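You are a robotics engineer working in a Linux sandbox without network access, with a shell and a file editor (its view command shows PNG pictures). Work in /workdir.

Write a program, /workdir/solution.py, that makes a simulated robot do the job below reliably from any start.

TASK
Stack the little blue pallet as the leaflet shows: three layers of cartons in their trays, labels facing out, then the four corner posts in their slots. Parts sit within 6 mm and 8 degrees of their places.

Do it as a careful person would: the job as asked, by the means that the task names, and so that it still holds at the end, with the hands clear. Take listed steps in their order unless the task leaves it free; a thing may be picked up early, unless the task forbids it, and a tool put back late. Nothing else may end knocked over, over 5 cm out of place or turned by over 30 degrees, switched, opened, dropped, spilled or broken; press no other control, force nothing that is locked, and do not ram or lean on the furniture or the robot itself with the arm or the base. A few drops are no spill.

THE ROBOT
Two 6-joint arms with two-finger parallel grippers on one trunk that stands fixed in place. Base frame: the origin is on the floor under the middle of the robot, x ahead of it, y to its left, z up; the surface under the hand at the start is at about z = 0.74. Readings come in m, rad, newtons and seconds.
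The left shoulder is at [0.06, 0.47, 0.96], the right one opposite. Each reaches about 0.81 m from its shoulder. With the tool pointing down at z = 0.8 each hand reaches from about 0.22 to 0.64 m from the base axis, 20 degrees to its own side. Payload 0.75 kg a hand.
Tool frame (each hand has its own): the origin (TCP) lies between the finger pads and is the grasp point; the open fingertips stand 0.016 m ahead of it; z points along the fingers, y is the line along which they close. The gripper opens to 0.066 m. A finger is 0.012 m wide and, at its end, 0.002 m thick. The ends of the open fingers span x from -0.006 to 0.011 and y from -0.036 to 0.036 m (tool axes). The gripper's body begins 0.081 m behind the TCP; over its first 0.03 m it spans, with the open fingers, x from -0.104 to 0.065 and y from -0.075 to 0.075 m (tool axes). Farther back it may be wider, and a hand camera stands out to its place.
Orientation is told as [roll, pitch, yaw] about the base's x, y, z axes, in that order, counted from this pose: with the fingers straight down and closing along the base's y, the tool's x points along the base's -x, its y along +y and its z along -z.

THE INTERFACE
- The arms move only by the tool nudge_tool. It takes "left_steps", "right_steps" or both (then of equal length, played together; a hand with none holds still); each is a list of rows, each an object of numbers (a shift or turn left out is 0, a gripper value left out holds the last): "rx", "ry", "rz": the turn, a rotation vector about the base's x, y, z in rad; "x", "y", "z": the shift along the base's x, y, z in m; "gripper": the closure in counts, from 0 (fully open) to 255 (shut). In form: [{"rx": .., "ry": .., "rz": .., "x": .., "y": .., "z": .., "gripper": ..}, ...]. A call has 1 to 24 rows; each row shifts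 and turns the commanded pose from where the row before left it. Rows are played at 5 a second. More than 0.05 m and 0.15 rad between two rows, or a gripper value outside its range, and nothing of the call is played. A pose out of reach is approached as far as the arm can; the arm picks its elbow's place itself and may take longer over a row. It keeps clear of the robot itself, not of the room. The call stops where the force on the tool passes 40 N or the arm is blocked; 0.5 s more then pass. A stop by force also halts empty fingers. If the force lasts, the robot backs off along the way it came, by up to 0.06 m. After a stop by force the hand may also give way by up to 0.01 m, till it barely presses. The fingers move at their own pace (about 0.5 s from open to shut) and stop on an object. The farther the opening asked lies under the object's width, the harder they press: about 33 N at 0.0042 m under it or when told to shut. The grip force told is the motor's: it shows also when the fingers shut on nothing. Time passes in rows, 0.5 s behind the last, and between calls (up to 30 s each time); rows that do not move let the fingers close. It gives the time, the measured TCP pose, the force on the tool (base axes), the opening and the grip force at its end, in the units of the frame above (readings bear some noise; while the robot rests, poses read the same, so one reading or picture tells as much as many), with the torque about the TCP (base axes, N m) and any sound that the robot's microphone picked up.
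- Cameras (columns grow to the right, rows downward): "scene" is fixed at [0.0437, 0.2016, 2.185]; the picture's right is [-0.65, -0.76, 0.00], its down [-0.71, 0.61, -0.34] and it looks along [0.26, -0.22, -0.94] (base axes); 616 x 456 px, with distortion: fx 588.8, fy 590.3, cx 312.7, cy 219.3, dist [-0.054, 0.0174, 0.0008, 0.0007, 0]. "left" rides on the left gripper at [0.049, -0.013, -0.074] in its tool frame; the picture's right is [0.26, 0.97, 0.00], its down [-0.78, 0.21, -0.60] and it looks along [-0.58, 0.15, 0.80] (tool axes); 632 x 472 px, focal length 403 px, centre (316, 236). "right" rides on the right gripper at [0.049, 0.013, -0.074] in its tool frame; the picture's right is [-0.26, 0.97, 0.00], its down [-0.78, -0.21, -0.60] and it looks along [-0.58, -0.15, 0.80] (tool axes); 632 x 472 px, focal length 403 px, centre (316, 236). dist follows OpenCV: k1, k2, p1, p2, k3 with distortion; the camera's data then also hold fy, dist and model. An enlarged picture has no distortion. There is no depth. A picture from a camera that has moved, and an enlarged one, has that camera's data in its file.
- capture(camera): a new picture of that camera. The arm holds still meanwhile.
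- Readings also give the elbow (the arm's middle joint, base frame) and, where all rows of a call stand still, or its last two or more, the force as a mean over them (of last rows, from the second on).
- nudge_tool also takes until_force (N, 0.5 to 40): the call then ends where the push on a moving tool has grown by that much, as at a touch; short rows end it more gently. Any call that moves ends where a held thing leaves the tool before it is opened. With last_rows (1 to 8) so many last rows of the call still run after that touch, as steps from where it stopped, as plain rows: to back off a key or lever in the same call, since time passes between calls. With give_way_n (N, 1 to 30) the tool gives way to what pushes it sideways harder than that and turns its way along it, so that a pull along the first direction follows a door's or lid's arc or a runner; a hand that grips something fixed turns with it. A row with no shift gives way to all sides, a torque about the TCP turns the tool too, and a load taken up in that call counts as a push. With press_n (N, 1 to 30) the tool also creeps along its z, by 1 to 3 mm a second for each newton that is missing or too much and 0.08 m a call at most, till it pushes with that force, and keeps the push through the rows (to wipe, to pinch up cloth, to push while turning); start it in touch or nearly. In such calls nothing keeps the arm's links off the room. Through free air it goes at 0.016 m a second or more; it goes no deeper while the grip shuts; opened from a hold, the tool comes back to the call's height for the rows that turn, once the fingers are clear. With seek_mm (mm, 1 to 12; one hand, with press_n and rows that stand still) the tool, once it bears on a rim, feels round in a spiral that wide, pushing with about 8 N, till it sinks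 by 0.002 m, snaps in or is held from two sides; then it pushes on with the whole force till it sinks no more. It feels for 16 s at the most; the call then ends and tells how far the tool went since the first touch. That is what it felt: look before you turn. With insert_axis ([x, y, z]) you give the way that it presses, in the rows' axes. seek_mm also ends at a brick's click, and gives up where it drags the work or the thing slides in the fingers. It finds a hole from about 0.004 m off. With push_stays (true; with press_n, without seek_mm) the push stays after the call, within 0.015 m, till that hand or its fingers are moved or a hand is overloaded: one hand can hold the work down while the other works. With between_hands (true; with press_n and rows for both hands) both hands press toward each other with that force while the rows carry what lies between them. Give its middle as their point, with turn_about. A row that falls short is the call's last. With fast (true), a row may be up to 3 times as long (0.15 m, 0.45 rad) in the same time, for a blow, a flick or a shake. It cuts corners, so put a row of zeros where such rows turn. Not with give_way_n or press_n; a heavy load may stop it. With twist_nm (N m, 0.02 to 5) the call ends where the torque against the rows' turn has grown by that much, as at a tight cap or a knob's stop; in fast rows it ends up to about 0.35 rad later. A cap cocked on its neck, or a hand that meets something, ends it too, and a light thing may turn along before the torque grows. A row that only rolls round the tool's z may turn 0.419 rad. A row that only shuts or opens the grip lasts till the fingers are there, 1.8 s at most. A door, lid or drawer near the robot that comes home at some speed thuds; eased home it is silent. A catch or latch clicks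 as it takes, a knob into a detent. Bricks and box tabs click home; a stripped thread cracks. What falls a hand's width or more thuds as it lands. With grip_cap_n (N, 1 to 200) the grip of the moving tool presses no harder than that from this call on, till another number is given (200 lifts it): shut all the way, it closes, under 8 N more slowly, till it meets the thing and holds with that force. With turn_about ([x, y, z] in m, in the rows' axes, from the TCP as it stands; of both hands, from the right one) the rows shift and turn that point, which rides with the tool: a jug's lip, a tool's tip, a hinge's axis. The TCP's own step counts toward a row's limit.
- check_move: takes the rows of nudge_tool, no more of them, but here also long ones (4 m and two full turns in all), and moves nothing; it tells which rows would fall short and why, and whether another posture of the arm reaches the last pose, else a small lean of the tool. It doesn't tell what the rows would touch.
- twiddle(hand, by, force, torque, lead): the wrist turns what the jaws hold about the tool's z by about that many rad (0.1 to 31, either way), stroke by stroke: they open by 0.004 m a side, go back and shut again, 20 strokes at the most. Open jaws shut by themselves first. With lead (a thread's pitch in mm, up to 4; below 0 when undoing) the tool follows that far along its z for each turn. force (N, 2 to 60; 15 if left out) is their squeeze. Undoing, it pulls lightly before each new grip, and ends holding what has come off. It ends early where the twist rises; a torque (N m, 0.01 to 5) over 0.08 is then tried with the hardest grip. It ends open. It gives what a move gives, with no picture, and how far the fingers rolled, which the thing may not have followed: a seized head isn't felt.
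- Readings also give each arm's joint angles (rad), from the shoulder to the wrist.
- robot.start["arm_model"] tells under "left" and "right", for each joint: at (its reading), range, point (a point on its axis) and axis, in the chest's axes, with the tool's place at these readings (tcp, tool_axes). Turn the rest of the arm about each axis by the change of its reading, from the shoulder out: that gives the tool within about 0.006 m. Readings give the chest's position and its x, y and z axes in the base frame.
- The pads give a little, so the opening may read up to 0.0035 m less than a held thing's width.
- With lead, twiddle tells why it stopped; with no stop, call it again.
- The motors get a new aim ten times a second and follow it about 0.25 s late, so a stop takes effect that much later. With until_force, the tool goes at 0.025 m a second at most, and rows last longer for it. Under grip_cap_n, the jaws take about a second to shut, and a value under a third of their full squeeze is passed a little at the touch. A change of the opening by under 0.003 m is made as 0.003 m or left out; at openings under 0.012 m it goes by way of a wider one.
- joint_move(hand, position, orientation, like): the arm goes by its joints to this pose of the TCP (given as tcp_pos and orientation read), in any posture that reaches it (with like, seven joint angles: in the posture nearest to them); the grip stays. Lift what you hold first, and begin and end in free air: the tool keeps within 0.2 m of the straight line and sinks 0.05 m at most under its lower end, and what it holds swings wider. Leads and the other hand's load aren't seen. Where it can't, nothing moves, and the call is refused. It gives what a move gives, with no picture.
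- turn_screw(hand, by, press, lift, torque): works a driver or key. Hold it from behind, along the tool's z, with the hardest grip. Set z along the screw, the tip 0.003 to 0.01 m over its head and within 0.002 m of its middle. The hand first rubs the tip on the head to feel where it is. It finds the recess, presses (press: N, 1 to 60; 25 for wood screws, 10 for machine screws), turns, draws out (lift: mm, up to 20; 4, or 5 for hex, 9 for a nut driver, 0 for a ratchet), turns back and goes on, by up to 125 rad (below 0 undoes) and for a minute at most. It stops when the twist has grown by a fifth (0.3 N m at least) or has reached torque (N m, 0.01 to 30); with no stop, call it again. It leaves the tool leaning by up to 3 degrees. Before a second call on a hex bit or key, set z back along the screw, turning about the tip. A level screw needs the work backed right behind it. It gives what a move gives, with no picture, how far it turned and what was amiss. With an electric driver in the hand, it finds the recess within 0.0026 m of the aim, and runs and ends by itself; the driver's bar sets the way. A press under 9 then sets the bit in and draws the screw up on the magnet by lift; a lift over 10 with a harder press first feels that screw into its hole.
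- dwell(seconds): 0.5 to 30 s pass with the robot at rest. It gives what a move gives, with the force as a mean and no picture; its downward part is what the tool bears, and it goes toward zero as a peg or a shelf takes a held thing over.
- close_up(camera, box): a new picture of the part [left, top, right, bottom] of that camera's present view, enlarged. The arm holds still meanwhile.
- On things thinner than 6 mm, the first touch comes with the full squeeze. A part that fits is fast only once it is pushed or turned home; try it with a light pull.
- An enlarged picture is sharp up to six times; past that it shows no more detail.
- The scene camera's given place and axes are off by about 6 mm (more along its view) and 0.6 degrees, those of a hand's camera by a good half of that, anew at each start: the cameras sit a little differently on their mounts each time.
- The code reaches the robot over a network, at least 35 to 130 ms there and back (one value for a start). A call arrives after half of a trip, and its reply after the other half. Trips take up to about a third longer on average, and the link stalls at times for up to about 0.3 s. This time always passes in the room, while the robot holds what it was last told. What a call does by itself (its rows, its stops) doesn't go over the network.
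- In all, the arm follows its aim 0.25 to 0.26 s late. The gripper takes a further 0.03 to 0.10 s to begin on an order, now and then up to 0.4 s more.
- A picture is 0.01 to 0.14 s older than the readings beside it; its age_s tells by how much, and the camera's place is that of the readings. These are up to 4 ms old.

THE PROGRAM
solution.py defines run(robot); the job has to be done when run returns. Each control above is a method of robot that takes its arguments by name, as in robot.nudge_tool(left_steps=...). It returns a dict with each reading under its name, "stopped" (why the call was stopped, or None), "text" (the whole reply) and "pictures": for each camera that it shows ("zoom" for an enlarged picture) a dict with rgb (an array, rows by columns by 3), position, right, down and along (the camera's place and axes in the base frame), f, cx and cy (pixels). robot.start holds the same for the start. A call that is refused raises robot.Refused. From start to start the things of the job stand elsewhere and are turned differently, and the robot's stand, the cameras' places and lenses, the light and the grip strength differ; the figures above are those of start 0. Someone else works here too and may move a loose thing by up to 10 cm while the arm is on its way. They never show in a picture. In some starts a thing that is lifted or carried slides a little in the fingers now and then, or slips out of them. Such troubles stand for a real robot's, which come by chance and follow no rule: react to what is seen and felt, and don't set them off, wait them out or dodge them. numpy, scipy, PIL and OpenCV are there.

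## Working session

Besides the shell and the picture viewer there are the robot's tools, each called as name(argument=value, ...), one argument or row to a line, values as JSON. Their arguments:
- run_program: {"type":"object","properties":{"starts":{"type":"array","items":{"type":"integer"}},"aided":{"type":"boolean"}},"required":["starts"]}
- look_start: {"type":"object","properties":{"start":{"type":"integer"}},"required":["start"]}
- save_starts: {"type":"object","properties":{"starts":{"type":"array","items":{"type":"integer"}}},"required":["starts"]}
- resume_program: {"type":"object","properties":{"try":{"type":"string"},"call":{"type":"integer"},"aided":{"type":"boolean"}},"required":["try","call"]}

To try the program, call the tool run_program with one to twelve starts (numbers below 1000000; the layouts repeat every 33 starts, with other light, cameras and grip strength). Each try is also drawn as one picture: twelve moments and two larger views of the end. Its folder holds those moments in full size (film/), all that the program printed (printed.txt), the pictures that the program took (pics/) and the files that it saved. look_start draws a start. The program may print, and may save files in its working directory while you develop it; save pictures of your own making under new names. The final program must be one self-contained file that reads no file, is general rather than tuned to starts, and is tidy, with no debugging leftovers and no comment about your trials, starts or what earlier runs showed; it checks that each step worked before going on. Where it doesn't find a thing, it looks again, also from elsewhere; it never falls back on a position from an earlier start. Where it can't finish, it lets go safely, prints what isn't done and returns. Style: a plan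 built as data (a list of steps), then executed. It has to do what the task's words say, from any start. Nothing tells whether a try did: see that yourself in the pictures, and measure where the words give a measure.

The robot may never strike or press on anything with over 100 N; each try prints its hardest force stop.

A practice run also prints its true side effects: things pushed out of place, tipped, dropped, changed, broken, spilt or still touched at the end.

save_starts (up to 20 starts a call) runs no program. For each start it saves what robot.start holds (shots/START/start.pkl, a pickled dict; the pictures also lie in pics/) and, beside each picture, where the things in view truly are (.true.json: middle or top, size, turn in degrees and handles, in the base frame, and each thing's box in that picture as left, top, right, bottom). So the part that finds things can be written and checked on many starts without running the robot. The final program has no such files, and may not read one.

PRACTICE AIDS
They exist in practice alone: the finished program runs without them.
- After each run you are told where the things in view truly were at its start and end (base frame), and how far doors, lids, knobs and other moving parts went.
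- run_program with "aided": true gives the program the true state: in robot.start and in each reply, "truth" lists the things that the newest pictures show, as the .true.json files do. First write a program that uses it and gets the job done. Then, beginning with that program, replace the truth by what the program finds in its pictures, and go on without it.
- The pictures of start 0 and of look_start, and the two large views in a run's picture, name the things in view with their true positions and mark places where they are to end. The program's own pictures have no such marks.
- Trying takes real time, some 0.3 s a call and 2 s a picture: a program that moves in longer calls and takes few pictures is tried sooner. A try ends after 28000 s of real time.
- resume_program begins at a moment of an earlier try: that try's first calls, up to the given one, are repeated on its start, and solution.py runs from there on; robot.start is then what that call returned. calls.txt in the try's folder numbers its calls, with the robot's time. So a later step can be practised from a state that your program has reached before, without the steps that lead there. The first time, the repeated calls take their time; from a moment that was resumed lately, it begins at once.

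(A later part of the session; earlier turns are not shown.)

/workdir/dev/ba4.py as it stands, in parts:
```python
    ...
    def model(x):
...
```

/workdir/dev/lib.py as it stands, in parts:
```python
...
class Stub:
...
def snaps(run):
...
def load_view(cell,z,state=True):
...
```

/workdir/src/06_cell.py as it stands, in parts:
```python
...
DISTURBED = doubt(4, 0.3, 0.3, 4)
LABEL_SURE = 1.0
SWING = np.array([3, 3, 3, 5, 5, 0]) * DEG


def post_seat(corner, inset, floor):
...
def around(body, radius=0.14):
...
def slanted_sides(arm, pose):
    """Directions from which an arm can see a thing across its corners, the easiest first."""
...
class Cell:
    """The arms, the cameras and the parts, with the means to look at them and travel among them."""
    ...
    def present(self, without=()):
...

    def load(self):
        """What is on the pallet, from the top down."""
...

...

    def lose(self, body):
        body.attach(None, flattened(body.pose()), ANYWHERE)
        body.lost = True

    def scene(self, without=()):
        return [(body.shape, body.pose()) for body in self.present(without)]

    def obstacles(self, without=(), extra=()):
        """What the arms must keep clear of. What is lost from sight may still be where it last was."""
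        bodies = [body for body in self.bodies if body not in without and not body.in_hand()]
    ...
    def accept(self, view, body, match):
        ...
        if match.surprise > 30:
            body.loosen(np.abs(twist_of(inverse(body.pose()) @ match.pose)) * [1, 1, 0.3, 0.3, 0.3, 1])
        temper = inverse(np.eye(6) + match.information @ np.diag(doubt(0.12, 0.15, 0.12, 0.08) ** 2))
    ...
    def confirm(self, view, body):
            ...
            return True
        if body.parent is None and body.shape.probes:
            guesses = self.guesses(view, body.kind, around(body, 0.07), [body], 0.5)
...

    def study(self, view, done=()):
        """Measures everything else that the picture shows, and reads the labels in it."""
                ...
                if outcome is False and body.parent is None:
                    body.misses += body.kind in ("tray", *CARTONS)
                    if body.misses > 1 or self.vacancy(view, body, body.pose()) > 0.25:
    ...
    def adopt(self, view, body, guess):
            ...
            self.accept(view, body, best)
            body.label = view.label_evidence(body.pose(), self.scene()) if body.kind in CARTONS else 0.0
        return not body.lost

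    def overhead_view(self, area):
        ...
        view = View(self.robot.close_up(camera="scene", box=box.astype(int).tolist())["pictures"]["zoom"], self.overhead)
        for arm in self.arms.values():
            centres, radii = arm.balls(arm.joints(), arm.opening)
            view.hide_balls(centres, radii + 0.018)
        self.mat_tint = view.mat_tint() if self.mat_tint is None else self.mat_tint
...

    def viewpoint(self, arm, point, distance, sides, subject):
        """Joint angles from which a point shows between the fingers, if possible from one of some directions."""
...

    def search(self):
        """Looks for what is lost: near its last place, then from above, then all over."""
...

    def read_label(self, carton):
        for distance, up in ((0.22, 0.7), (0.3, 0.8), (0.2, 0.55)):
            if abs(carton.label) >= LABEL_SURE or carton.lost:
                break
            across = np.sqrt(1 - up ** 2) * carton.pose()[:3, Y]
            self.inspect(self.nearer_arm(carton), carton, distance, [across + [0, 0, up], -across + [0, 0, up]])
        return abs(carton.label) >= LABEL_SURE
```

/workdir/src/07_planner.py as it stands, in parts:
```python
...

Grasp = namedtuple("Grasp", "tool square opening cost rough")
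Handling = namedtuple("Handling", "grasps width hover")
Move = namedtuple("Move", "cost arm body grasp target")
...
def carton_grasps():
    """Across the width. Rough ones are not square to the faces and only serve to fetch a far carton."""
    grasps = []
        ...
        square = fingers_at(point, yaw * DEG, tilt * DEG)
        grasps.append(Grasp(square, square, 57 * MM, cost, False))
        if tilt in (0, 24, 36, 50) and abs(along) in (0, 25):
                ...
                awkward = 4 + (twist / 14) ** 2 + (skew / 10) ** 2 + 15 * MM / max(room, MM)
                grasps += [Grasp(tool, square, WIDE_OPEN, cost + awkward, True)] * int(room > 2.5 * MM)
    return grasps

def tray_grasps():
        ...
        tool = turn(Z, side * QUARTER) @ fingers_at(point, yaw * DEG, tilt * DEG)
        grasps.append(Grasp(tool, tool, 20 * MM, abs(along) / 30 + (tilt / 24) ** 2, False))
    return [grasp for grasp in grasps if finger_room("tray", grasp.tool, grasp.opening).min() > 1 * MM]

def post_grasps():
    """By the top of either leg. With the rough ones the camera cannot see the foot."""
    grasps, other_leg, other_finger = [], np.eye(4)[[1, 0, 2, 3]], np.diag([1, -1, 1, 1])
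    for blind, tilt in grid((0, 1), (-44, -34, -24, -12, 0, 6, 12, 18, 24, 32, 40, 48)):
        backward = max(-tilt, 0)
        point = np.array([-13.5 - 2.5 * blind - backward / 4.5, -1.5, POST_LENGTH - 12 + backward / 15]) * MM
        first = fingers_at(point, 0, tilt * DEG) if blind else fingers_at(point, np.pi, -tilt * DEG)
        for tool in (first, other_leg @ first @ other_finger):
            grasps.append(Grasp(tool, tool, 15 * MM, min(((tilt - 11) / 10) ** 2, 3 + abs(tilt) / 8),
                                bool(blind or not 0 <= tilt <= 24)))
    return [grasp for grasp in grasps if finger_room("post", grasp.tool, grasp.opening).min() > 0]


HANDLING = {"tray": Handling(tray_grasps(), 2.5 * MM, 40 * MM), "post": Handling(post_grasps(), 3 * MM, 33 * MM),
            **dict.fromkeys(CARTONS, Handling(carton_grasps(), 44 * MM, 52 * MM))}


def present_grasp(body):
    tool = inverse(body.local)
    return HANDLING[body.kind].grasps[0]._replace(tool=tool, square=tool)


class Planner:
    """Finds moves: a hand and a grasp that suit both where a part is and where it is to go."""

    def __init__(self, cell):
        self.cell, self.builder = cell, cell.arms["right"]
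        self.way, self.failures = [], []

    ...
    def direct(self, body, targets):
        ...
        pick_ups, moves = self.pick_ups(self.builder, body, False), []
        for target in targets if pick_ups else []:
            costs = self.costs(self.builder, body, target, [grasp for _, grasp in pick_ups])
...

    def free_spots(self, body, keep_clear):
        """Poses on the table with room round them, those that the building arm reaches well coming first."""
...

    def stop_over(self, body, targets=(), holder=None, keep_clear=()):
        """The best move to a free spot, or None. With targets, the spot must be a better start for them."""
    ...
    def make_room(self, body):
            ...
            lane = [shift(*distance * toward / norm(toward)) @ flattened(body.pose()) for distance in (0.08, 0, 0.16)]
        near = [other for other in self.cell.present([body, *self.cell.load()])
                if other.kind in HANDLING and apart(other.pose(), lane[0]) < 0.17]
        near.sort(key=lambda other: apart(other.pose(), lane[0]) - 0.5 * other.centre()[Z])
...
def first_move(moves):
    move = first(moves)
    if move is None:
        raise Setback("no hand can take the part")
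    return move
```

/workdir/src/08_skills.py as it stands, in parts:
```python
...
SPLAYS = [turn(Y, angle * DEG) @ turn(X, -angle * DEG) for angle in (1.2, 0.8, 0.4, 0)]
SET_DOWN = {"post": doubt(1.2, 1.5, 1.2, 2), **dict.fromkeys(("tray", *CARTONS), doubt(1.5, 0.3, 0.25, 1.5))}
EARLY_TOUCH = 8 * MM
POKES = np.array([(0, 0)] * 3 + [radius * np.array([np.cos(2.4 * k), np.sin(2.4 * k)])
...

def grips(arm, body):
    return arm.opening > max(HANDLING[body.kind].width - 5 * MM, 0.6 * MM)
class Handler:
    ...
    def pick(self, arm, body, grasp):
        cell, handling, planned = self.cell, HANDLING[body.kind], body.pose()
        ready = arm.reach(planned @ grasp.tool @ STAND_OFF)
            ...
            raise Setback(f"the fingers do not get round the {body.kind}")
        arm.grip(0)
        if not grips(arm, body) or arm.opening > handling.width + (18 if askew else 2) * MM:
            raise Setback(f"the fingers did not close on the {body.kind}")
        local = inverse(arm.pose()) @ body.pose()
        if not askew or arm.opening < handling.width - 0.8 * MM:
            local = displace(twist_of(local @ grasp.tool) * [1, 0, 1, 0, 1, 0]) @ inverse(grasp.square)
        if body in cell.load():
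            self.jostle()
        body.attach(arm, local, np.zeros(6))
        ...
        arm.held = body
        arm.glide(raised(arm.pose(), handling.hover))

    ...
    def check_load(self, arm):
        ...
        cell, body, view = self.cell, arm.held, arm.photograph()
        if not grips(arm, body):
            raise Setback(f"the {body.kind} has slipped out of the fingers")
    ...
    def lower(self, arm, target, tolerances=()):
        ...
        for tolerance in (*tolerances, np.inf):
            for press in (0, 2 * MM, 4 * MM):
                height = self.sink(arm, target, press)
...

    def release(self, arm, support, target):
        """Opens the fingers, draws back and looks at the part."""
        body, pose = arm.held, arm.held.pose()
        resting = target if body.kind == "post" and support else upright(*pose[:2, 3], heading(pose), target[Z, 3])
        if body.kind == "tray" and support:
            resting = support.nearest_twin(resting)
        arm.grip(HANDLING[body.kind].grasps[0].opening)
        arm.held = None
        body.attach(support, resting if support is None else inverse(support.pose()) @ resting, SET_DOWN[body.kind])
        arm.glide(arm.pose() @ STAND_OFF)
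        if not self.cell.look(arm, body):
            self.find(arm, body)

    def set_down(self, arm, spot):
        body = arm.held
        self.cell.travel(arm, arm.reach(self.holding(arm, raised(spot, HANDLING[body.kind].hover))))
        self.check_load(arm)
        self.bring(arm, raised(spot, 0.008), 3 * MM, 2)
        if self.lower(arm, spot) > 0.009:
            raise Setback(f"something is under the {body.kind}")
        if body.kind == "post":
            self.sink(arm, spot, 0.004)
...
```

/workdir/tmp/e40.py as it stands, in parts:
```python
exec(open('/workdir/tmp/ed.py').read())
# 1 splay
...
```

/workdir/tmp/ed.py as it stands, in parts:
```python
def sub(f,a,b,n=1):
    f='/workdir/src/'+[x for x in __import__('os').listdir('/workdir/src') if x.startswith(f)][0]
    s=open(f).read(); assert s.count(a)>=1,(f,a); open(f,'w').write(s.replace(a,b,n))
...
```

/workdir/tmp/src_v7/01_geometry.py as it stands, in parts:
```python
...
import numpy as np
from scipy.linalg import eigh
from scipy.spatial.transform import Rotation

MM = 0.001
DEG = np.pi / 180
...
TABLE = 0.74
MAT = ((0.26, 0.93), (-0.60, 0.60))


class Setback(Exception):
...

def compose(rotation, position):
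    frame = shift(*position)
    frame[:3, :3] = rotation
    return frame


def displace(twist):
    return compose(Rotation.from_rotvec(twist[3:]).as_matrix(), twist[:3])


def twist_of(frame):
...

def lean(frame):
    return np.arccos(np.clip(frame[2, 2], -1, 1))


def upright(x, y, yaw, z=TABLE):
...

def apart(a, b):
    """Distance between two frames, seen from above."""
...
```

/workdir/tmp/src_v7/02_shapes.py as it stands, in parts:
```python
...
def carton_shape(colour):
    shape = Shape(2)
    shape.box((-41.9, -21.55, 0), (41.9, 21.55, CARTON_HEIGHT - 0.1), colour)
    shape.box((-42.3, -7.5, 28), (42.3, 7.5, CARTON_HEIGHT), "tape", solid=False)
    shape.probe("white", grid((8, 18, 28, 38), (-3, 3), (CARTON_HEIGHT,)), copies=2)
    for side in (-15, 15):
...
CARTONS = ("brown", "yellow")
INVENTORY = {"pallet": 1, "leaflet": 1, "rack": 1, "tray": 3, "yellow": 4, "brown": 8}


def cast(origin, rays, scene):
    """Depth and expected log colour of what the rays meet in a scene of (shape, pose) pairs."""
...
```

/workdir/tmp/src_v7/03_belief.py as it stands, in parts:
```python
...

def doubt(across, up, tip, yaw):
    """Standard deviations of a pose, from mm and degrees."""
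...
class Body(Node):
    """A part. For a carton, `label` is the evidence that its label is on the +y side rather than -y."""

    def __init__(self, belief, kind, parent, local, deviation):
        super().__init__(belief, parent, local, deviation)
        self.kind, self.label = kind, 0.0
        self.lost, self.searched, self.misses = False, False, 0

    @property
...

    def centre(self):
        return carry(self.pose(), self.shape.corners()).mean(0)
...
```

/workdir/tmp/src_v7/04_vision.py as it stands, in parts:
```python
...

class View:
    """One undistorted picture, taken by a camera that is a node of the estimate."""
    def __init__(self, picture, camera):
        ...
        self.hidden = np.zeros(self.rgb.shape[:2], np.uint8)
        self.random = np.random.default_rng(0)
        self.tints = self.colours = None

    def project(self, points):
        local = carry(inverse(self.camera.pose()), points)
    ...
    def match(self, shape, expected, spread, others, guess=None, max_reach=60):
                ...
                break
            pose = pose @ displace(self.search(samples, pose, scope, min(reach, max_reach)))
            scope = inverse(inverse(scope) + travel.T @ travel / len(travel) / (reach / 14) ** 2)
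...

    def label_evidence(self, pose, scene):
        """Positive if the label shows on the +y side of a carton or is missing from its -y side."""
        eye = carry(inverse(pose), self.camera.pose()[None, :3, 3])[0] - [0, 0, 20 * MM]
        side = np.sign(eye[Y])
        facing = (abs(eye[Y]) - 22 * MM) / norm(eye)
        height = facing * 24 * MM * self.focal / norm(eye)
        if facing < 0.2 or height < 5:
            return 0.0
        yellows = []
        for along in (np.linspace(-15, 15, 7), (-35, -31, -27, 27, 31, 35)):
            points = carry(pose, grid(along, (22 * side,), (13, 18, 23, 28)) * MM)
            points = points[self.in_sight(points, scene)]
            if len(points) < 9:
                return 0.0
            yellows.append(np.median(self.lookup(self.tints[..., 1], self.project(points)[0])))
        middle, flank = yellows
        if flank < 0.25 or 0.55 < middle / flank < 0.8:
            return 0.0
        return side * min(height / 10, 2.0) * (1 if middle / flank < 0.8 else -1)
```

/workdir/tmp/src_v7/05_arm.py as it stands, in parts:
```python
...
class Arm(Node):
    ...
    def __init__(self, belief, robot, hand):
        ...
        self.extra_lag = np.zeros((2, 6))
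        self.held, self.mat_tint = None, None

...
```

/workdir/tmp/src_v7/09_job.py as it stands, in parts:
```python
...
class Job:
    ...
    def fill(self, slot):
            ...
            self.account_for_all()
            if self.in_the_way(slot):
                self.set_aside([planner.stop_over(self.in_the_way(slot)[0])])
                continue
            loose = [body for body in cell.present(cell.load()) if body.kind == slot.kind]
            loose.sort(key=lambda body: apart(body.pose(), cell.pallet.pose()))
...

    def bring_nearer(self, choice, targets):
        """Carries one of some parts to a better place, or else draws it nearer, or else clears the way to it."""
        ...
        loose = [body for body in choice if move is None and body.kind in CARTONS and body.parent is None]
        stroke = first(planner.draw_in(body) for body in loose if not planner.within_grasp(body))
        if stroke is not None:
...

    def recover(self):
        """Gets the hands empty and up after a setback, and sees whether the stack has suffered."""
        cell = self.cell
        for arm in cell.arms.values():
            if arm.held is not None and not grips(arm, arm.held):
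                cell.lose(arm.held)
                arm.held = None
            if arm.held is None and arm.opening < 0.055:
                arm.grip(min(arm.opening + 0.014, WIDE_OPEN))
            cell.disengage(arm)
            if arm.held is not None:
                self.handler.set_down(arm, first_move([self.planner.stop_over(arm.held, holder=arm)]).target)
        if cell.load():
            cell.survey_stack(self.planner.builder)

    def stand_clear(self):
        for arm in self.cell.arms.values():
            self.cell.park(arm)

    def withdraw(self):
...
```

View /workdir/tmp/a.png

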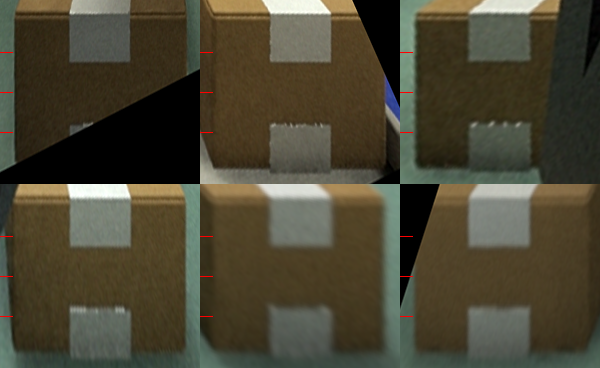

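```bash
cd /workdir && cat > src/04z_finder.py <<'EOF'


# ---------------------------------------------------------------- finding a part in any attitude

VOXEL, VOXELS = 4 * MM, np.array([120, 120, 62])
COLOURS = {"tray": ("white",), "post": ("card",), "brown": ("brown", "white"), "yellow": ("yellow", "white")}
ROLLS = {"tray": turn(X, np.array([0, 180]) * DEG), "post": turn(Z, np.arange(0, 360, 45) * DEG),
         **dict.fromkeys(CARTONS, turn(X, np.arange(0, 180, 30) * DEG))}


def evidence(view, kind, scene, points):
    """For points in space: 1 where a picture shows a kind's colours that the known scene does not explain,
    -1 where it shows other colours, and about 0 where it cannot tell."""
    eye, coarse = view.camera.pose()[:3, 3], np.mgrid[:view.size[Y]:2, :view.size[X]:2]
    rays = view.rays(coarse[::-1].reshape(2, -1).T)
    met, paint = cast(eye, rays, scene)
    red, yellow, _ = CHROMA @ paint.T
    ground, (low, high) = (eye + met[:, None] * rays)[:, :2], np.transpose(MAT)
    pale = (red > 0) & (yellow < 0.3) | ((ground < low) | (ground > high)).any(1)
    gain = np.full(coarse.shape[1:], -1.0)
    for colour in COLOURS[kind]:
        explained = (pale if colour == "white" else yellow > 0.3).reshape(gain.shape)
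        shown = view.colours[colour][::2, ::2]
        gain = np.maximum(gain, np.where(shown, 1 - 0.85 * maximum_filter(explained, 3), -1))
    pixels, depth = view.project(points)
    cells = tuple(np.clip(np.rint(pixels / 2).astype(int)[:, ::-1], 0, np.array(gain.shape) - 1).T)
    visible = view.shows(pixels) & (depth > 0.05) & (depth < met.reshape(gain.shape)[cells] + VOXEL)
    return maximum_filter(gain, 3)[cells] * visible


def rough_pose(views, kind, scene, middle):
    """The pose near a point that covers the most evidence of a part, by an evolution strategy; or None."""
    corner = np.r_[middle[:2] - VOXEL * VOXELS[:2] / 2, TABLE - 2 * VOXEL]
    voxels = corner + VOXEL * np.indices(VOXELS).reshape(3, -1).T
    heat = np.mean([evidence(view, kind, scene, voxels) for view in views], 0) - 0.5 * (voxels[:, Z] - TABLE)
    heat = gaussian_filter(heat.reshape(VOXELS), 0.7)
    chance = np.maximum(gaussian_filter(heat, 2), 1e-3).ravel() ** 4
    hub = OUTLINES[kind].mean(0)
    points = RANDOM.permutation(np.vstack([OUTLINES[kind] - hub, 0.6 * (OUTLINES[kind] - hub)]))[:150]
    poses = shift(*RANDOM.choice(voxels, 15000, p=chance / chance.sum()).T)
    poses = poses @ displace(RANDOM.standard_normal((len(poses), 6)) * doubt(0, 0, 180, 180))
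    for size in np.geomspace(1, 0.05, 14):
        cells = np.clip(np.rint((carry(poses, points) - corner) / VOXEL).astype(int), 0, VOXELS - 1)
        merit = heat[tuple(cells.T)].mean(0)
        elite = poses[np.argsort(-merit)[:100]]
        changes = displace(RANDOM.standard_normal((4000, 6)) * size * 4 * vagueness(kind))
        poses = np.concatenate([elite, np.repeat(elite, 40, 0) @ changes])
    return elite[0] @ shift(*-hub) if merit.max() > 0.05 else None


def vagueness(kind):
    """Deviations about a part's middle, each of which moves its outline by a voxel."""
    squares = OUTLINES[kind].var(0)
    return VOXEL * np.r_[np.ones(3), (squares.sum() - squares) ** -0.5]


def traced_pose(views, kind, scene, rough):
    """Fits a part to the edges in all pictures at once, trying each roll about its axis. Returns the share of
    its edges that the pictures bear out, and the pose."""
    shape, hub, fits = SHAPES[kind], shift(*OUTLINES[kind].mean(0)), []
    root = adjoint(hub) * vagueness(kind)
    for pose in rough @ hub @ ROLLS[kind] @ inverse(hub):
        for reach, size in ((24, 1), (18, 0.6), (12, 0.25)):
            tables = [view.edge_scores(samples, pose, reach) for view in views
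                      for samples in [view.edge_samples(shape, pose, scene)] if samples is not None]
            pose = pose @ displace(best_twist(tables, size ** 2 * root @ root.T)) if tables else pose
        matches = [view.match(shape, pose, size ** 2 * root @ root.T, scene) for view in views]
        shares = [match.share for match in matches if match is not None]
        fits.append((sum(shares) / max(len(shares), 2), pose))
    return max(fits, key=lambda fit: fit[0])
EOF
cat > tmp/e41.py <<'EOF'
import os
def _file(f): return '/workdir/src/'+[x for x in sorted(os.listdir('/workdir/src')) if x.startswith(f)][0]
exec(open('/workdir/tmp/ed.py').read())
sub('01','from scipy.linalg import eigh\n','from scipy.linalg import eigh\nfrom scipy.ndimage import gaussian_filter, maximum_filter\n')
sub('01','MAT = ((0.26, 0.93), (-0.60, 0.60))\n','MAT = ((0.26, 0.93), (-0.60, 0.60))\nRANDOM = np.random.default_rng(0)\n')
func('01','def compose(','''
def compose(rotation, position):
    frame = shift(*np.transpose(position))
    frame[..., :3, :3] = rotation
    return frame
''')
func('01','def displace(','''
def displace(twist):
    return compose(Rotation.from_rotvec(twist[..., 3:]).as_matrix(), twist[..., :3])
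''')
func('01','def lean(','''
def lean(frame):
    return np.arccos(np.clip(frame[..., 2, 2], -1, 1))
''')
sub('01','''def apart(a, b):''','''def levelled(frame, model):
    """A frame given the height and the attitude of a model, keeping its place and heading."""
    return compose((turn(Z, heading(frame @ inverse(model))) @ model)[:3, :3], np.r_[frame[:2, 3], model[Z, 3]])


def apart(a, b):''')
# shapes
sub('02','''    shape.box((-41.9, -21.55, 0), (41.9, 21.55, CARTON_HEIGHT - 0.1), colour)
    shape.box((-42.3, -7.5, 28), (42.3, 7.5, CARTON_HEIGHT), "tape", solid=False)
''','''    shape.box((-41.9, -21.55, 0.1), (41.9, 21.55, CARTON_HEIGHT - 0.1), colour)
    for face, tab in ((0, 12), (CARTON_HEIGHT, CARTON_HEIGHT - 12)):
        shape.box((-42.3, -7.5, tab), (42.3, 7.5, face), "tape", solid=False)
''')
sub('02','''def cast(origin, rays, scene):''','''def stances(kind, *ranks):
    """The ways of resting on the table, given as turns and grouped by how many moves it takes to stand upright."""
    return [[raised(frame, -carry(frame, OUTLINES[kind])[:, Z].min()) for frame in rank] for rank in [[shift()], *ranks]]


STANCES = {"tray": stances("tray"),
           "post": stances("post", turn(Y, QUARTER) @ turn(Z, np.array([0, -90, 135]) * DEG)),
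           **dict.fromkeys(CARTONS, stances("brown", turn(Y, [QUARTER, -QUARTER]), turn(X, np.arange(1, 4) * QUARTER)))}
TURNED_OVER = {"post": shift(z=POST_LENGTH * MM) @ turn(Z, QUARTER) @ turn(X, np.pi),
               **dict.fromkeys(CARTONS, shift(z=CARTON_HEIGHT * MM) @ turn(X, np.pi))}


def stance_of(kind, pose):
    """The rank of a pose's stance, and the pose laid flat in it. What is askew or on top of something ranks last."""
    for rank, group in enumerate(STANCES.get(kind, [])):
        for flat in (levelled(pose, raised(stance, TABLE)) for stance in group):
            if np.sqrt(np.mean((carry(flat - pose, OUTLINES[kind])[:, Z]) ** 2)) < 2.5 * MM and lean(flat @ inverse(pose)) < 0.2:
                return rank, flat
    return len(STANCES.get(kind, [])), pose


def cast(origin, rays, scene):''')
sub('02','''"brown": 8}


def stances''','''"brown": 8}


def stances''')
# bodies
sub('03','''    """A part. For a carton, `label` is the evidence that its label is on the +y side rather than -y."""''',
'''    """A part. For a carton, `label` is the evidence that its label is on the +y side rather than -y,
    and `upside` that its top is on the +z side."""''')
sub('03','''        self.kind, self.label = kind, 0.0
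        self.lost, self.searched, self.misses = False, False, 0
''','''        self.kind, self.label, self.upside = kind, 0.0, np.inf
        self.lost, self.strayed, self.searched, self.misses = False, False, False, 0

    def loosen(self, deviation, pivot=None):
        """Without a pivot, the deviations are along and about the axes of the base."""
        super().loosen(deviation, compose(self.pose()[:3, :3].T, np.zeros(3)) if pivot is None else pivot)
''')
sub('03','''    def centre(self):''','''    def is_read(self):
        return self.kind not in CARTONS or min(abs(self.label), self.upside) >= LABEL_SURE

    def stance(self):
        """0 unless the body has fallen; the higher, the more it takes to right it."""
        return stance_of(self.kind, self.pose())[0] if self.parent is None else 0

    def turn_over(self):
        """Takes the other end of a loose post or carton for its top."""
        self.attach(None, self.pose() @ TURNED_OVER[self.kind], doubt(2, 0.5, 0.5, 2))
        self.label, self.upside = -self.label, -self.upside

    def centre(self):''')
sub('03','''def doubt(across''','''LABEL_SURE = 1.0


def doubt(across''')
sub('06','LABEL_SURE = 1.0\n','')
# vision
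sub('04_','''        self.random = np.random.default_rng(0)
''','')
func('04_','    def search(','''
    def edge_scores(self, samples, pose, reach):
        """How well each offset suits each edge point, and the point's travel for a twist of the body."""
        pixels, normals, travel, _ = self.linearise(samples.points, samples.tangents, pose)
        slope = self.gradients(samples, pixels, normals, reach, 1)
        score = np.clip(slope / (np.abs(slope) + 0.15 * samples.strength[:, None] + 0.03), 0, 1).astype(np.float32)
        slack = 1 + 2 * (reach // 25)
        score = cv2.GaussianBlur(cv2.dilate(score, np.ones((1, slack))), (0, 1), 0.6 + reach / 30)
        score *= (np.sqrt(samples.weight) / np.sqrt(samples.weight).sum())[:, None]
        return score, travel
''')
sub('04_','pose = pose @ displace(self.search(samples, pose, scope, min(reach, max_reach)))','pose = pose @ displace(best_twist([self.edge_scores(samples, pose, min(reach, max_reach))], scope))')
sub('04_','''class View:''','''def best_twist(tables, spread):
    """The twist within a spread that lays most edge points on edges, by the cross-entropy method."""
    score, travel = map(np.vstack, zip(*tables))
    reach, rows = score.shape[1] // 2, np.arange(len(score))
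    best, root, prior = np.zeros(6), np.linalg.cholesky(spread) * 1.2, inverse(spread)
    for _ in range(3 + 2 * len(tables)):
        twists = best + np.vstack([np.zeros(6), RANDOM.standard_normal((60 * reach + 200, 6)) @ root.T])
        columns = np.clip(np.rint(twists @ travel.T).astype(int) + reach, 0, 2 * reach)
        merit = 80 * score[rows, columns].sum(1) - 0.5 * (twists @ prior * twists).sum(1)
        elite = twists[np.argsort(-merit)[:25]]
        best, root = elite[0], np.linalg.cholesky(0.7 * np.cov(elite.T) + 1e-4 * spread)
    return best


class View:''')
sub('04_','''    def project(self, points):''','''    def freeze(self):
        """Keeps the camera's pose as it is known now, so that the picture still serves when the arm has moved."""
        self.camera = Node(Belief(), None, self.camera.pose(), np.zeros(6))

    def project(self, points):''')
func('04_','    def label_evidence(','''
    def label_evidence(self, pose, scene):
        """Two numbers for a carton: the first is positive if the label shows on its +y side or is missing from
        its -y side, the second if the label's blue bar is on its +z side."""
        eye = carry(inverse(pose), self.camera.pose()[None, :3, 3])[0] - [0, 0, 20 * MM]
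        side = np.sign(eye[Y])
        facing = (abs(eye[Y]) - 22 * MM) / norm(eye)
        height = facing * 24 * MM * self.focal / norm(eye)

        def yellowness(along, up):
            points = carry(pose, grid(along, (22 * side,), up) * MM)
            shown = self.in_sight(points, scene)
            return np.median(self.lookup(self.tints[..., 1], self.project(points[shown])[0])) if shown.mean() > 0.3 else np.nan

        if facing < 0.2 or height < 5:
            return 0.0, 0.0
        label, weight = np.linspace(-15, 15, 7), min(height / 10, 2.0)
        middle, flank = (yellowness(along, (13, 18, 23, 28)) for along in (label, (-35, -31, -27, 27, 31, 35)))
        if flank > 0.25 and middle / flank < 0.55:
            rows = np.array([[yellowness(label, (20 + way * z,)) for z in (6, 7.5, 9)] for way in (-1, 1)])
            blueness = np.subtract(*rows.min(1))
            return side * weight, np.sign(blueness) * weight if abs(blueness) > 0.15 and height > 8 else 0.0
        return -side * weight if flank > 0.25 and middle / flank > 0.8 else 0.0, 0.0
''')
# cell
sub('06','''body.loosen(np.abs(twist_of(inverse(body.pose()) @ match.pose)) * [1, 1, 0.3, 0.3, 0.3, 1])''',
'''surprise = np.abs(twist_of(inverse(body.pose()) @ match.pose))
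            body.loosen(surprise * (1 if body.stance() else [1, 1, 0.3, 0.3, 0.3, 1]), shift())''')
func('06','    def lose(','''
    def lose(self, body):
        """Gives up the place of a body and, unless it is the pallet or the rack, of what rests on it."""
        for other in self.bodies:
            if other.parent is body and body.kind in STANCES:
                self.lose(other)
        body.attach(None, flattened(body.pose()), ANYWHERE)
        body.lost, body.strayed, body.label = True, True, 0.0
''')
sub('06','''    def load(self):''','''    def fallen(self):
        """What has to be righted, from the top down."""
        return sorted(filter(Body.stance, self.present()), key=lambda body: -body.centre()[Z])

    def load(self):''')
sub('06','if body.parent is None and body.shape.probes:','if body.parent is None and body.shape.probes and not body.stance():')
func('06','    def study(','''
    def remeasure(self, view, done=()):
        """Measures everything else that the picture shows, and reads the labels in it."""
        eye, measured = view.camera.pose()[:3, 3], list(done)
        for body in sorted(self.present(done), key=lambda b: (b is not self.pallet, norm(b.centre() - eye))):
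            if view.frames(body) and not body.in_hand():
                outcome = self.measure(view, body, max_reach=16)
                measured += [body] * bool(outcome)
                if outcome is False and body.parent is None:
                    body.misses += body.kind in STANCES
                    if body.misses > 1 or self.vacancy(view, body, body.pose()) > 0.25:
                        self.lose(body)
        for body in measured:
            self.read(view, body)

    def read(self, view, body):
        if body.kind in CARTONS:
            label, upside = view.label_evidence(body.pose(), self.scene())
            body.label, body.upside = body.label + label, body.upside + upside
            if body.upside <= -LABEL_SURE and body.parent is None:
                body.turn_over()

    def study(self, view, done=()):
        self.remeasure(view, done)
        self.discover(view)
''')
sub('06','body.misses += body.kind in STANCES','body.misses += body.kind in ("tray", *CARTONS)')
sub('06','''            body.label = view.label_evidence(body.pose(), self.scene()) if body.kind in CARTONS else 0.0
''','''            self.read(view, body)
''')
sub('06','''    def viewpoint(self''','''    def park_both(self, posture=PARKED):
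        for arm in self.arms.values():
            self.park(arm, posture)

    def viewpoint(self''')
sub('06','''            for arm in self.arms.values():
                self.park(arm, posture)
            self.glance()''','''            self.park_both(posture)
            self.glance()''')
func('06','    def search(','''
    def track_down(self, body):
        """Looks from above and from three sides for a part that may have tumbled."""
        views, kind = [], body.kind

        def use(view):
            self.remeasure(view, self.review(view))
            view.freeze()
            views.append(view)
            return rough_pose(views, kind, self.scene(), body.centre())

        self.park_both()
        pose = use(self.overhead_view(around(body, 0.3)))
        middle = body.centre() if pose is None else carry(pose, OUTLINES[kind]).mean(0)
        arm = self.arms["left" if middle[Y] > 0 else "right"]
        for side in slanted_sides(arm, upright(*middle[:2], RANDOM.uniform(0, QUARTER)))[:3]:
            if self.face(arm, middle, 0.33, [side], self.pallet):
                pose = use(arm.photograph())
        share, pose = (0, None) if pose is None else traced_pose(views, kind, self.scene(), pose)
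        if share > 0.55:
            body.attach(None, pose @ TURNED_OVER[kind] if pose[Z, Z] < 0 and kind != "tray" else pose, np.zeros(6))
            body.loosen(0.4 * vagueness(kind), shift(*OUTLINES[kind].mean(0)))
            body.lost, body.upside = False, 0.0
            if not any(self.inspect(arm, body, distance) for distance in (0.22, 0.3) if not body.lost):
                return self.lose(body)
            rank, flat = stance_of(kind, body.pose())
            if rank < len(STANCES[kind]):
                body.attach(None, flat, ON_TABLE)

    def search(self):
        """Looks for what is lost: near its last place, from above, in any attitude, and then all over."""
        for body in self.missing():
            arm = self.nearer_arm(body)
            if body.lost and body.strayed and self.face(arm, np.r_[body.centre()[:2], TABLE + 0.02], 0.33):
                self.look(arm)
        if self.missing():
            self.survey_from_above()
        for body in self.missing():
            if body.lost and body.strayed and body.kind in STANCES:
                self.track_down(body)
        self.sweep()
        for body in self.bodies:
            body.searched = body.lost
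''')
func('06','    def read_label(','''
    def read_label(self, carton):
        for distance, up in ((0.22, 0.7), (0.3, 0.8), (0.2, 0.55)):
            if carton.is_read() or carton.lost:
                break
            ways = (1, -1) if abs(carton.label) < LABEL_SURE else (np.sign(carton.label),)
            sides = np.outer(ways, np.sqrt(1 - up ** 2) * carton.pose()[:3, Y]) + [0, 0, up]
            self.inspect(self.nearer_arm(carton), carton, distance, sides / norm(sides, axis=1, keepdims=True))
        return carton.is_read()
''')
# planner
sub('07','''Grasp = namedtuple("Grasp", "tool square opening cost rough")
Handling = namedtuple("Handling", "grasps width hover")''','''Grasp = namedtuple("Grasp", "tool square width opening cost rough press", defaults=[0.0])
Handling = namedtuple("Handling", "grasps hover")''')
sub('07','grasps.append(Grasp(square, square, 57 * MM, cost, False))','grasps.append(Grasp(square, square, 44 * MM, 57 * MM, cost, False))')
sub('07','''                grasps += [Grasp(tool, square, WIDE_OPEN, cost + awkward, True)] * int(room > 2.5 * MM)
''','''                grasps += [Grasp(tool, square, 44 * MM, WIDE_OPEN, cost + awkward, True)] * int(room > 2.5 * MM)
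    for quarters, yaw, along, tilt in grid((1, 2, 3), (0, 180), (0, -25, 25), (0, -24, 24, -45, 45)):
        rolled = shift(z=CARTON_HEIGHT / 2 * MM) @ turn(X, quarters * QUARTER)
        tool, width = rolled @ fingers_at((along * MM, 0, 0), yaw * DEG, tilt * DEG), 40 if quarters % 2 else 44
        grasps.append(Grasp(tool, tool, width * MM, 57 * MM, abs(along) / 25 + (tilt / 24) ** 2, True))
''')
sub('07','''"""Across the width. Rough ones are not square to the faces and only serve to fetch a far carton."""''','''"""Across the width. Rough ones only serve to fetch a far carton or to right a fallen one."""''')
sub('07','Grasp(tool, tool, 20 * MM, abs','Grasp(tool, tool, 2.5 * MM, 20 * MM, abs')
func('07','def post_grasps(','''
def post_grasps():
    """By the top of either leg or, for a post that lies on its edges, across both. Rough ones do not insert it."""
    grasps, other_leg, other_finger = [], np.eye(4)[[1, 0, 2, 3]], np.diag([1, -1, 1, 1])

    def leaning(point, tilt, blind):
        return fingers_at(point * MM, 0, tilt * DEG) if blind else fingers_at(point * MM, np.pi, -tilt * DEG)

    for blind, tilt in grid((0, 1), (-44, -34, -24, -12, 0, 6, 12, 18, 24, 32, 40, 48, 60, 75, 90)):
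        backward, depth = max(-tilt, 0), -11.5 if tilt > 45 else -13.5 - 2.5 * blind
        first = leaning(np.array([depth - backward / 4.5, -1.5, POST_LENGTH - 12 + backward / 15]), tilt, blind)
        for tool in (first, other_leg @ first @ other_finger):
            grasps.append(Grasp(tool, tool, 3 * MM, 15 * MM, min(((tilt - 11) / 10) ** 2, 3 + abs(tilt) / 8),
                                bool(blind or not 0 <= tilt <= 24)))
    for blind, tilt in grid((0, 1), (50, 62, 76, 90)):
        tool = turn(Z, 225 * DEG) @ leaning(np.array([14.7 - 5 * np.cos(tilt * DEG), 0, POST_LENGTH - 16]), tilt, blind)
        grasps.append(Grasp(tool, tool, 31 * MM, 46 * MM, 10 + tilt / 8, True, 6 * MM))
    return [grasp for grasp in grasps if finger_room("post", grasp.tool, grasp.opening).min() > 0]
''')
sub('07','''HANDLING = {"tray": Handling(tray_grasps(), 2.5 * MM, 40 * MM), "post": Handling(post_grasps(), 3 * MM, 33 * MM),
            **dict.fromkeys(CARTONS, Handling(carton_grasps(), 44 * MM, 52 * MM))}''','''HANDLING = {"tray": Handling(tray_grasps(), 40 * MM), "post": Handling(post_grasps(), 33 * MM),
            **dict.fromkeys(CARTONS, Handling(carton_grasps(), 52 * MM))}''')
func('07','def present_grasp(','''
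def present_grasp(body):
    tool = inverse(body.local)
    return body.parent.grasp._replace(tool=tool, square=tool)


def suits(grasp, stance):
    """Whether the hand is steep enough, or high enough above the table, to set a part down in a stance."""
    tool = stance @ grasp.square
    return lean(tool @ DOWN) < (100 if tool[Z, 3] > 0.12 else 60) * DEG
''')
sub('07','''        for target in targets if pick_ups else []:''','''        for target in targets if pick_ups and not body.stance() else []:''')
func('07','    def free_spots(','''
    def free_spots(self, body, stance, keep_clear):
        """Poses on the table with room round them, and their costs: low where the building arm reaches well."""
        yaws = np.arange(0, 360, 30) * DEG
        spots = upright(*grid(np.arange(0.305, 0.68, 0.025), np.arange(-0.58, 0.56, 0.025), yaws).T)
        outline = carry(stance, OUTLINES[body.kind])
        points = carry(spots, outline[outline[:, Z] < MM] + [0, 0, 0.01])
        taken = Obstacles(self.cell.scene([body]) + self.reserved() + list(keep_clear), furniture=False)
        wanted = 0.1 if body.kind == "post" else 0.04
        room = taken.clearance(points, limit=wanted)
        beyond = np.abs(apart(spots, SHOULDERS[self.builder.hand]) - 0.43) - 0.12
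        cost = 25 * np.maximum(beyond, 0) + 2 * apart(spots, body.pose()) + 40 * (wanted - room)
        usable = (room > 0.018) & (points[..., X].min(1) > MAT[X][0] + 0.008) & (apart(spots, body.pose()) > 0.02)
        return spots[usable] @ stance, cost[usable]
''')
func('07','    def stop_over(','''
    def stop_over(self, body, targets=(), keep_clear=()):
        """The best move to a free spot, in the best stance that can be had, or None. With targets, the spot must
        be a better start for them."""
        if body.in_hand():
            options, ranks = {body.parent: [(0, present_grasp(body))]}, STANCES[body.kind]
        else:
            options = {arm: self.pick_ups(arm, body, True) for arm in self.cell.arms.values()}
            ranks = STANCES[body.kind][:body.stance() + 1]
        return first(cheapest(move for stance in rank for arm, pick_ups in options.items()
                              for move in self.moves_to(arm, body, pick_ups, stance, targets, keep_clear))
                     for rank in ranks)

    def moves_to(self, arm, body, pick_ups, stance, targets, keep_clear):
        """Some good moves of one arm that leave a body on the table in a stance."""
        pick_ups = [(cost, grasp) for cost, grasp in pick_ups if suits(grasp, stance)][:6]
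        if not pick_ups:
            return
        squares = [grasp._replace(tool=grasp.square) for _, grasp in pick_ups]
        spots, costs = self.free_spots(body, stance, keep_clear)
        tools = raised(spots[:, None] @ np.array([square.tool for square in squares]), HANDLING[body.kind].hover)
        reached = arm.solve(tools, REACH - 0.004)[1].any(1)
        outlook, found = self.outlook(body, targets), 0
        limit = max(10, outlook(body.pose()) - 0.5) if targets else np.inf
        for k in [k for k in np.argsort(costs) if reached[k]][:150]:
            there = self.costs(arm, body, spots[k], squares) + [cost for cost, _ in pick_ups]
            onward = outlook(spots[k]) if np.isfinite(there.min()) else np.inf
            if onward < limit:
                yield Move(there.min() + costs[k] + onward, arm, body, pick_ups[there.argmin()][1], spots[k])
                found += 1 if onward < 10 else 0.15
            if found >= 6:
                break

    def righting(self, body):
        """The best move that brings a fallen body nearer to standing upright, or None. A post has two tops."""
        move = self.stop_over(body)
        if body.kind == "post":
            body.turn_over()
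            if cheapest([move, other := self.stop_over(body)]) is move:
                body.turn_over()
            else:
                move = other
        return move if move and stance_of(body.kind, move.target)[0] < body.stance() else None
''')
sub('07','''        near = [other for other in self.cell.present([body, *self.cell.load()])
                if other.kind in HANDLING and apart(other.pose(), lane[0]) < 0.17]''','''        stay = [other for other in self.cell.load() if not body.stance() or self.cell.bears(other) or self.cell.buried(other)]
        near = [other for other in self.cell.present([body, *stay])
                if other.kind in HANDLING and apart(other.pose(), lane[0]) < 0.17]''')
# skills
sub('05','self.held, self.mat_tint = None, None','self.held = self.grasp = self.mat_tint = None')
sub('08','''SET_DOWN = {"post": doubt(1.2, 1.5, 1.2, 2), **dict.fromkeys(("tray", *CARTONS), doubt(1.5, 0.3, 0.25, 1.5))}
''','''STACKED = {"post": doubt(1.2, 1.5, 1.2, 2), **dict.fromkeys(("tray", *CARTONS), doubt(1.5, 0.3, 0.25, 1.5))}
''')
func('08','def grips(','''
def grips(arm):
    return arm.opening > max(arm.grasp.width - 5 * MM, 0.6 * MM)
''')
sub('08','cell, handling, planned = self.cell, HANDLING[body.kind], body.pose()','cell, planned, arm.grasp = self.cell, body.pose(), grasp')
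sub('08','''        arm.grip(0)
        if not grips(arm, body) or arm.opening > handling.width + (18 if askew else 2) * MM:''','''        if grasp.press:
            arm.glide(raised(tool, -grasp.press), GENTLE, free=False)
        arm.grip(0)
        if not grips(arm) or arm.opening > grasp.width + (18 if askew else 2) * MM:''')
sub('08','arm.opening < handling.width - 0.8 * MM','arm.opening < grasp.width - 0.8 * MM')
sub('08','        if body in cell.load():\n            self.jostle()','        if body in cell.load() or body.stance() and apart(body.pose(), cell.pallet.pose()) < 0.2:\n            self.jostle()')
sub('08','arm.glide(raised(arm.pose(), handling.hover))','arm.glide(raised(arm.pose(), HANDLING[body.kind].hover))')
sub('08','if not grips(arm, body):','if not grips(arm):')
sub('08','''            for press in (0, 2 * MM, 4 * MM):''','''            for press in (0,) if arm.held.kind == "post" else (0, 2 * MM, 4 * MM):''')
func('08','    def release(','''
    def release(self, arm, support, target):
        """Opens the fingers, draws back and looks at the part."""
        body = arm.held
        resting = target if body.kind == "post" and support else levelled(body.pose(), target)
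        if body.kind == "tray" and support:
            resting = support.nearest_twin(resting)
        arm.grip(arm.grasp.opening)
        arm.held = None
        if support is None:
            body.attach(None, resting, ON_TABLE)
        else:
            body.attach(support, inverse(support.pose()) @ resting, STACKED[body.kind])
        arm.glide(arm.pose() @ STAND_OFF)
        if not self.cell.look(arm, body):
            self.find(arm, body)
''')
func('08','    def set_down(','''
    def set_down(self, arm, spot):
        self.cell.travel(arm, arm.reach(self.holding(arm, raised(spot, HANDLING[arm.held.kind].hover))))
        self.check_load(arm)
        self.bring(arm, raised(spot, 0.008), 3 * MM, 2)
        self.land(arm, spot)
        self.release(arm, None, spot)
''')
# job
sub('09','''            if self.in_the_way(slot):
                self.set_aside([planner.stop_over(self.in_the_way(slot)[0])])
                continue
''','''            move = first(map(self.righting, cell.fallen()))
            if move or self.in_the_way(slot):
                self.set_aside([move or planner.stop_over(self.in_the_way(slot)[0])])
                continue
''')
sub('09','''            if move is None:
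                self.bring_nearer(choice, targets)
            elif slot.kind in CARTONS and abs(move.body.label) < LABEL_SURE:
                if not cell.read_label(move.body):
                    self.set_aside([planner.stop_over(move.body)])
''','''            if not choice:
                cell.search()
                raise Setback(f"no {slot.kind} is to be found")
            if move is None:
                self.bring_nearer(choice, targets)
            elif not move.body.is_read():
                if not cell.read_label(move.body) and not move.body.lost:
                    self.set_aside([planner.stop_over(move.body)])
''')
sub('09','''    def bring_nearer(self''','''    def righting(self, body):
        self.cell.read_label(body)
        return None if body.lost else self.planner.righting(body)

    def bring_nearer(self''')
sub('09','if not planner.within_grasp(body))','if not body.stance() and not planner.within_grasp(body))')
func('09','    def recover(','''
    def recover(self):
        """Gets the hands empty and up after a setback, finds what has dropped, and sees whether the stack has suffered."""
        cell = self.cell
        for arm in cell.arms.values():
            dropped = arm.held if arm.held is not None and not grips(arm) else None
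            if dropped:
                cell.lose(dropped)
                dropped.upside, arm.held = 0.0, None
            if arm.held is None and arm.opening < 0.055:
                arm.grip(min(arm.opening + 0.014, WIDE_OPEN))
            cell.disengage(arm)
            if dropped:
                cell.track_down(dropped)
            elif arm.held is not None:
                self.handler.set_down(arm, first_move([self.planner.stop_over(arm.held)]).target)
        if cell.load():
            cell.survey_stack(self.planner.builder)
''')
func('09','    def stand_clear(','''
    def stand_clear(self):
        self.cell.park_both()
''')
EOF
sed -i "s#\[x for x in __import__('os').listdir('/workdir/src') if x.startswith(f)\]#[x for x in sorted(__import__('os').listdir('/workdir/src')) if x.startswith(f)]#" tmp/ed.py
rm -rf tmp/src_pre41; cp -r src tmp/src_pre41; python tmp/e41.py && python - <<'EOF'
exec(open('/workdir/dev/lib.py').read())
for k in ('post','brown','tray'):
    print(k,len(HANDLING[k].grasps),vagueness(k)/doubt(1,1,1,1))
    for r in STANCES[k]:
        for s in r:
            P=carry(s,OUTLINES[k]); print('  up',s[2,:3],'h',P[:,2].max()*1000, 'low pts',(P[:,2]<MM).sum(), stance_of(k,upright(.4,0,.7)@s)[0])
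print(np.abs(np.sort(carry(TURNED_OVER['post'],OUTLINES['post']),0)-np.sort(OUTLINES['post'],0)).max())
s=STANCES['post'][1][2]
for g in HANDLING['post'].grasps:
    if g.press: print(lean(s@g.tool@DOWN)/DEG, carry(s@g.tool,np.vstack(finger_points(g.opening)))[:,2].min()/MM, finger_room('post',g.tool,g.opening)/MM)
EOF
```

```text
post 64 [ 4.    4.    4.    3.93  3.93 18.69]
  up [0. 0. 1.] h 170.0 low pts 12 0
  up [-1.  0.  0.] h 22.00000000000001 low pts 22 1
  up [-0. -1.  0.] h 22.00000000000001 low pts 22 1
  up [0.71 0.71 0.  ] h 16.617009357883877 low pts 20 1
brown 676 [4.   4.   4.   8.51 5.95 5.91]
  up [0. 0. 1.] h 39.8 low pts 16 0
  up [-1.  0.  0.] h 83.8 low pts 10 1
  up [1. 0. 0.] h 83.8 low pts 10 1
  up [0. 1. 0.] h 43.1 low pts 14 2
  up [ 0.  0. -1.] h 39.800000000000004 low pts 16 2
  up [ 0. -1. -0.] h 43.10000000000001 low pts 14 2
tray 352 [4.   4.   4.   3.9  3.9  2.78]
  up [0. 0. 1.] h 14.0 low pts 104 0
2.7755575615628914e-17
39.99999999999999 2.977669529663687 [7.49 7.49]
28.000000000000007 2.97766952966369 [7.49 7.49]
13.999999999999973 2.977669529663687 [7.49 7.49]
0.0 2.977669529663687 [7.49 7.49]
39.99999999999999 2.97766952966369 [7.49 7.49]
27.999999999999993 2.977669529663688 [7.49 7.49]
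14.0 2.97766952966369 [7.49 7.49]
0.0 2.97766952966369 [7.49 7.49]
```

```bash
cd /workdir && python - <<'EOF'
exec(open('/workdir/tmp/ed.py').read())
func('07','    def righting(','''
    def righting(self, body):
        """The best move that brings a fallen body nearer to standing upright, or None. A post has two tops."""
        def progress():
            move = self.stop_over(body)
            return move if move and stance_of(body.kind, move.target)[0] < body.stance() else None

        move = progress()
        if body.kind == "post":
            body.turn_over()
            other = progress()
            if cheapest([move, other]) is not move:
                return other
            body.turn_over()
        return move
''')
EOF
cat > tmp/find.py <<'EOF'
exec(open('/workdir/dev/lib.py').read())
run=sys.argv[1]; S=snaps(run); cell=Cell(Stub(int(run.split('start')[1]))); _STATE['cell']=cell
b=cell.bodies[int(sys.argv[2])]; views=[]
for n in eval(sys.argv[3]):
    v,d=load_view(cell,S[n]); b.lost=True; b.parent=None
    for a in cell.arms.values(): a.held=None
    cell.remeasure(v,cell.review(v)); v.freeze(); views.append(v); print(n,d['cam'],end='; ')
mid=np.array(eval(sys.argv[4])) if len(sys.argv)>4 else b.centre(); print(mid)
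for t in d['truth'] or []:
    if norm(np.array(t['centre'])-mid)<.3 and (t['tilt']>3 or 'post' in t['name']): print(t['name'],t['centre'],t['yaw'],t['tilt'])
t0=time.time(); r=rough_pose(views,b.kind,cell.scene(),mid); t1=time.time()
sh,p=traced_pose(views,b.kind,cell.scene(),r); print('times',t1-t0,time.time()-t1)
for q in (r,p): print(carry(q,OUTLINES[b.kind]).mean(0)*1000,'up',q[2,:3],'low',carry(q,OUTLINES[b.kind])[:,2].min()*1000,'stance',stance_of(b.kind,q)[0])
print('share',sh)
ims=[]
for v in views:
    c=v.project(carry(p,OUTLINES[b.kind]).mean(0)[None])[0][0]; x,y=np.clip(c,[130,100],v.size-[130,100]).astype(int); K=2
    im=cv2.resize(v.rgb[y-100:y+100,x-130:x+130,::-1],None,fx=K,fy=K,interpolation=cv2.INTER_CUBIC)
    for q,col in ((r,(0,0,255)),(p,(0,255,0))):
        s=v.edge_samples(b.shape,q,cell.scene())
        if s is not None:
            for u in v.project(carry(q,s.points))[0]: cv2.circle(im,tuple(np.round((u-[x-130,y-100]+.5)*K-.5).astype(int).tolist()),1,col,-1)
    ims.append(im)
ims+=[0*ims[0]]*(len(ims)%2)
cv2.imwrite('/workdir/tmp/a.png',np.vstack([np.hstack(ims[k:k+2]) for k in range(0,len(ims),2)]))
EOF
grep -E "VIEW (269|27[0-9]) " runs/026_start2042/log.txt | tr '\n' ';'; python tmp/find.py 026_start2042 21 "(272,266,267,268)"
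```

```text
1636.7 c995 VIEW 269 cam right;1641.1 c997 VIEW 270 cam right;1641.1 c998 VIEW 271 cam scene;1645.6 c1000 VIEW 272 cam right;1650.7 c1002 VIEW 273 cam scene;1650.7 c1003 VIEW 274 cam scene;1650.7 c1004 VIEW 275 cam scene;1650.7 c1005 VIEW 276 cam scene;1659.4 c1008 VIEW 277 cam scene;1659.4 c1009 VIEW 278 cam scene;1659.4 c1010 VIEW 279 cam scene;272 7; 266 7; 267 7; 268 7; [ 0.61 -0.51  0.83]
times 1.4488286972045898 1.8350181579589844
[ 663.98 -604.42  752.16] up [ 0.39 -0.92 -0.06] low 734.5785134485305 stance 2
[ 662.97 -605.82  744.3 ] up [-0.02 -1.    0.01] low 736.3544912563509 stance 1
share 0.8684204069366235
```

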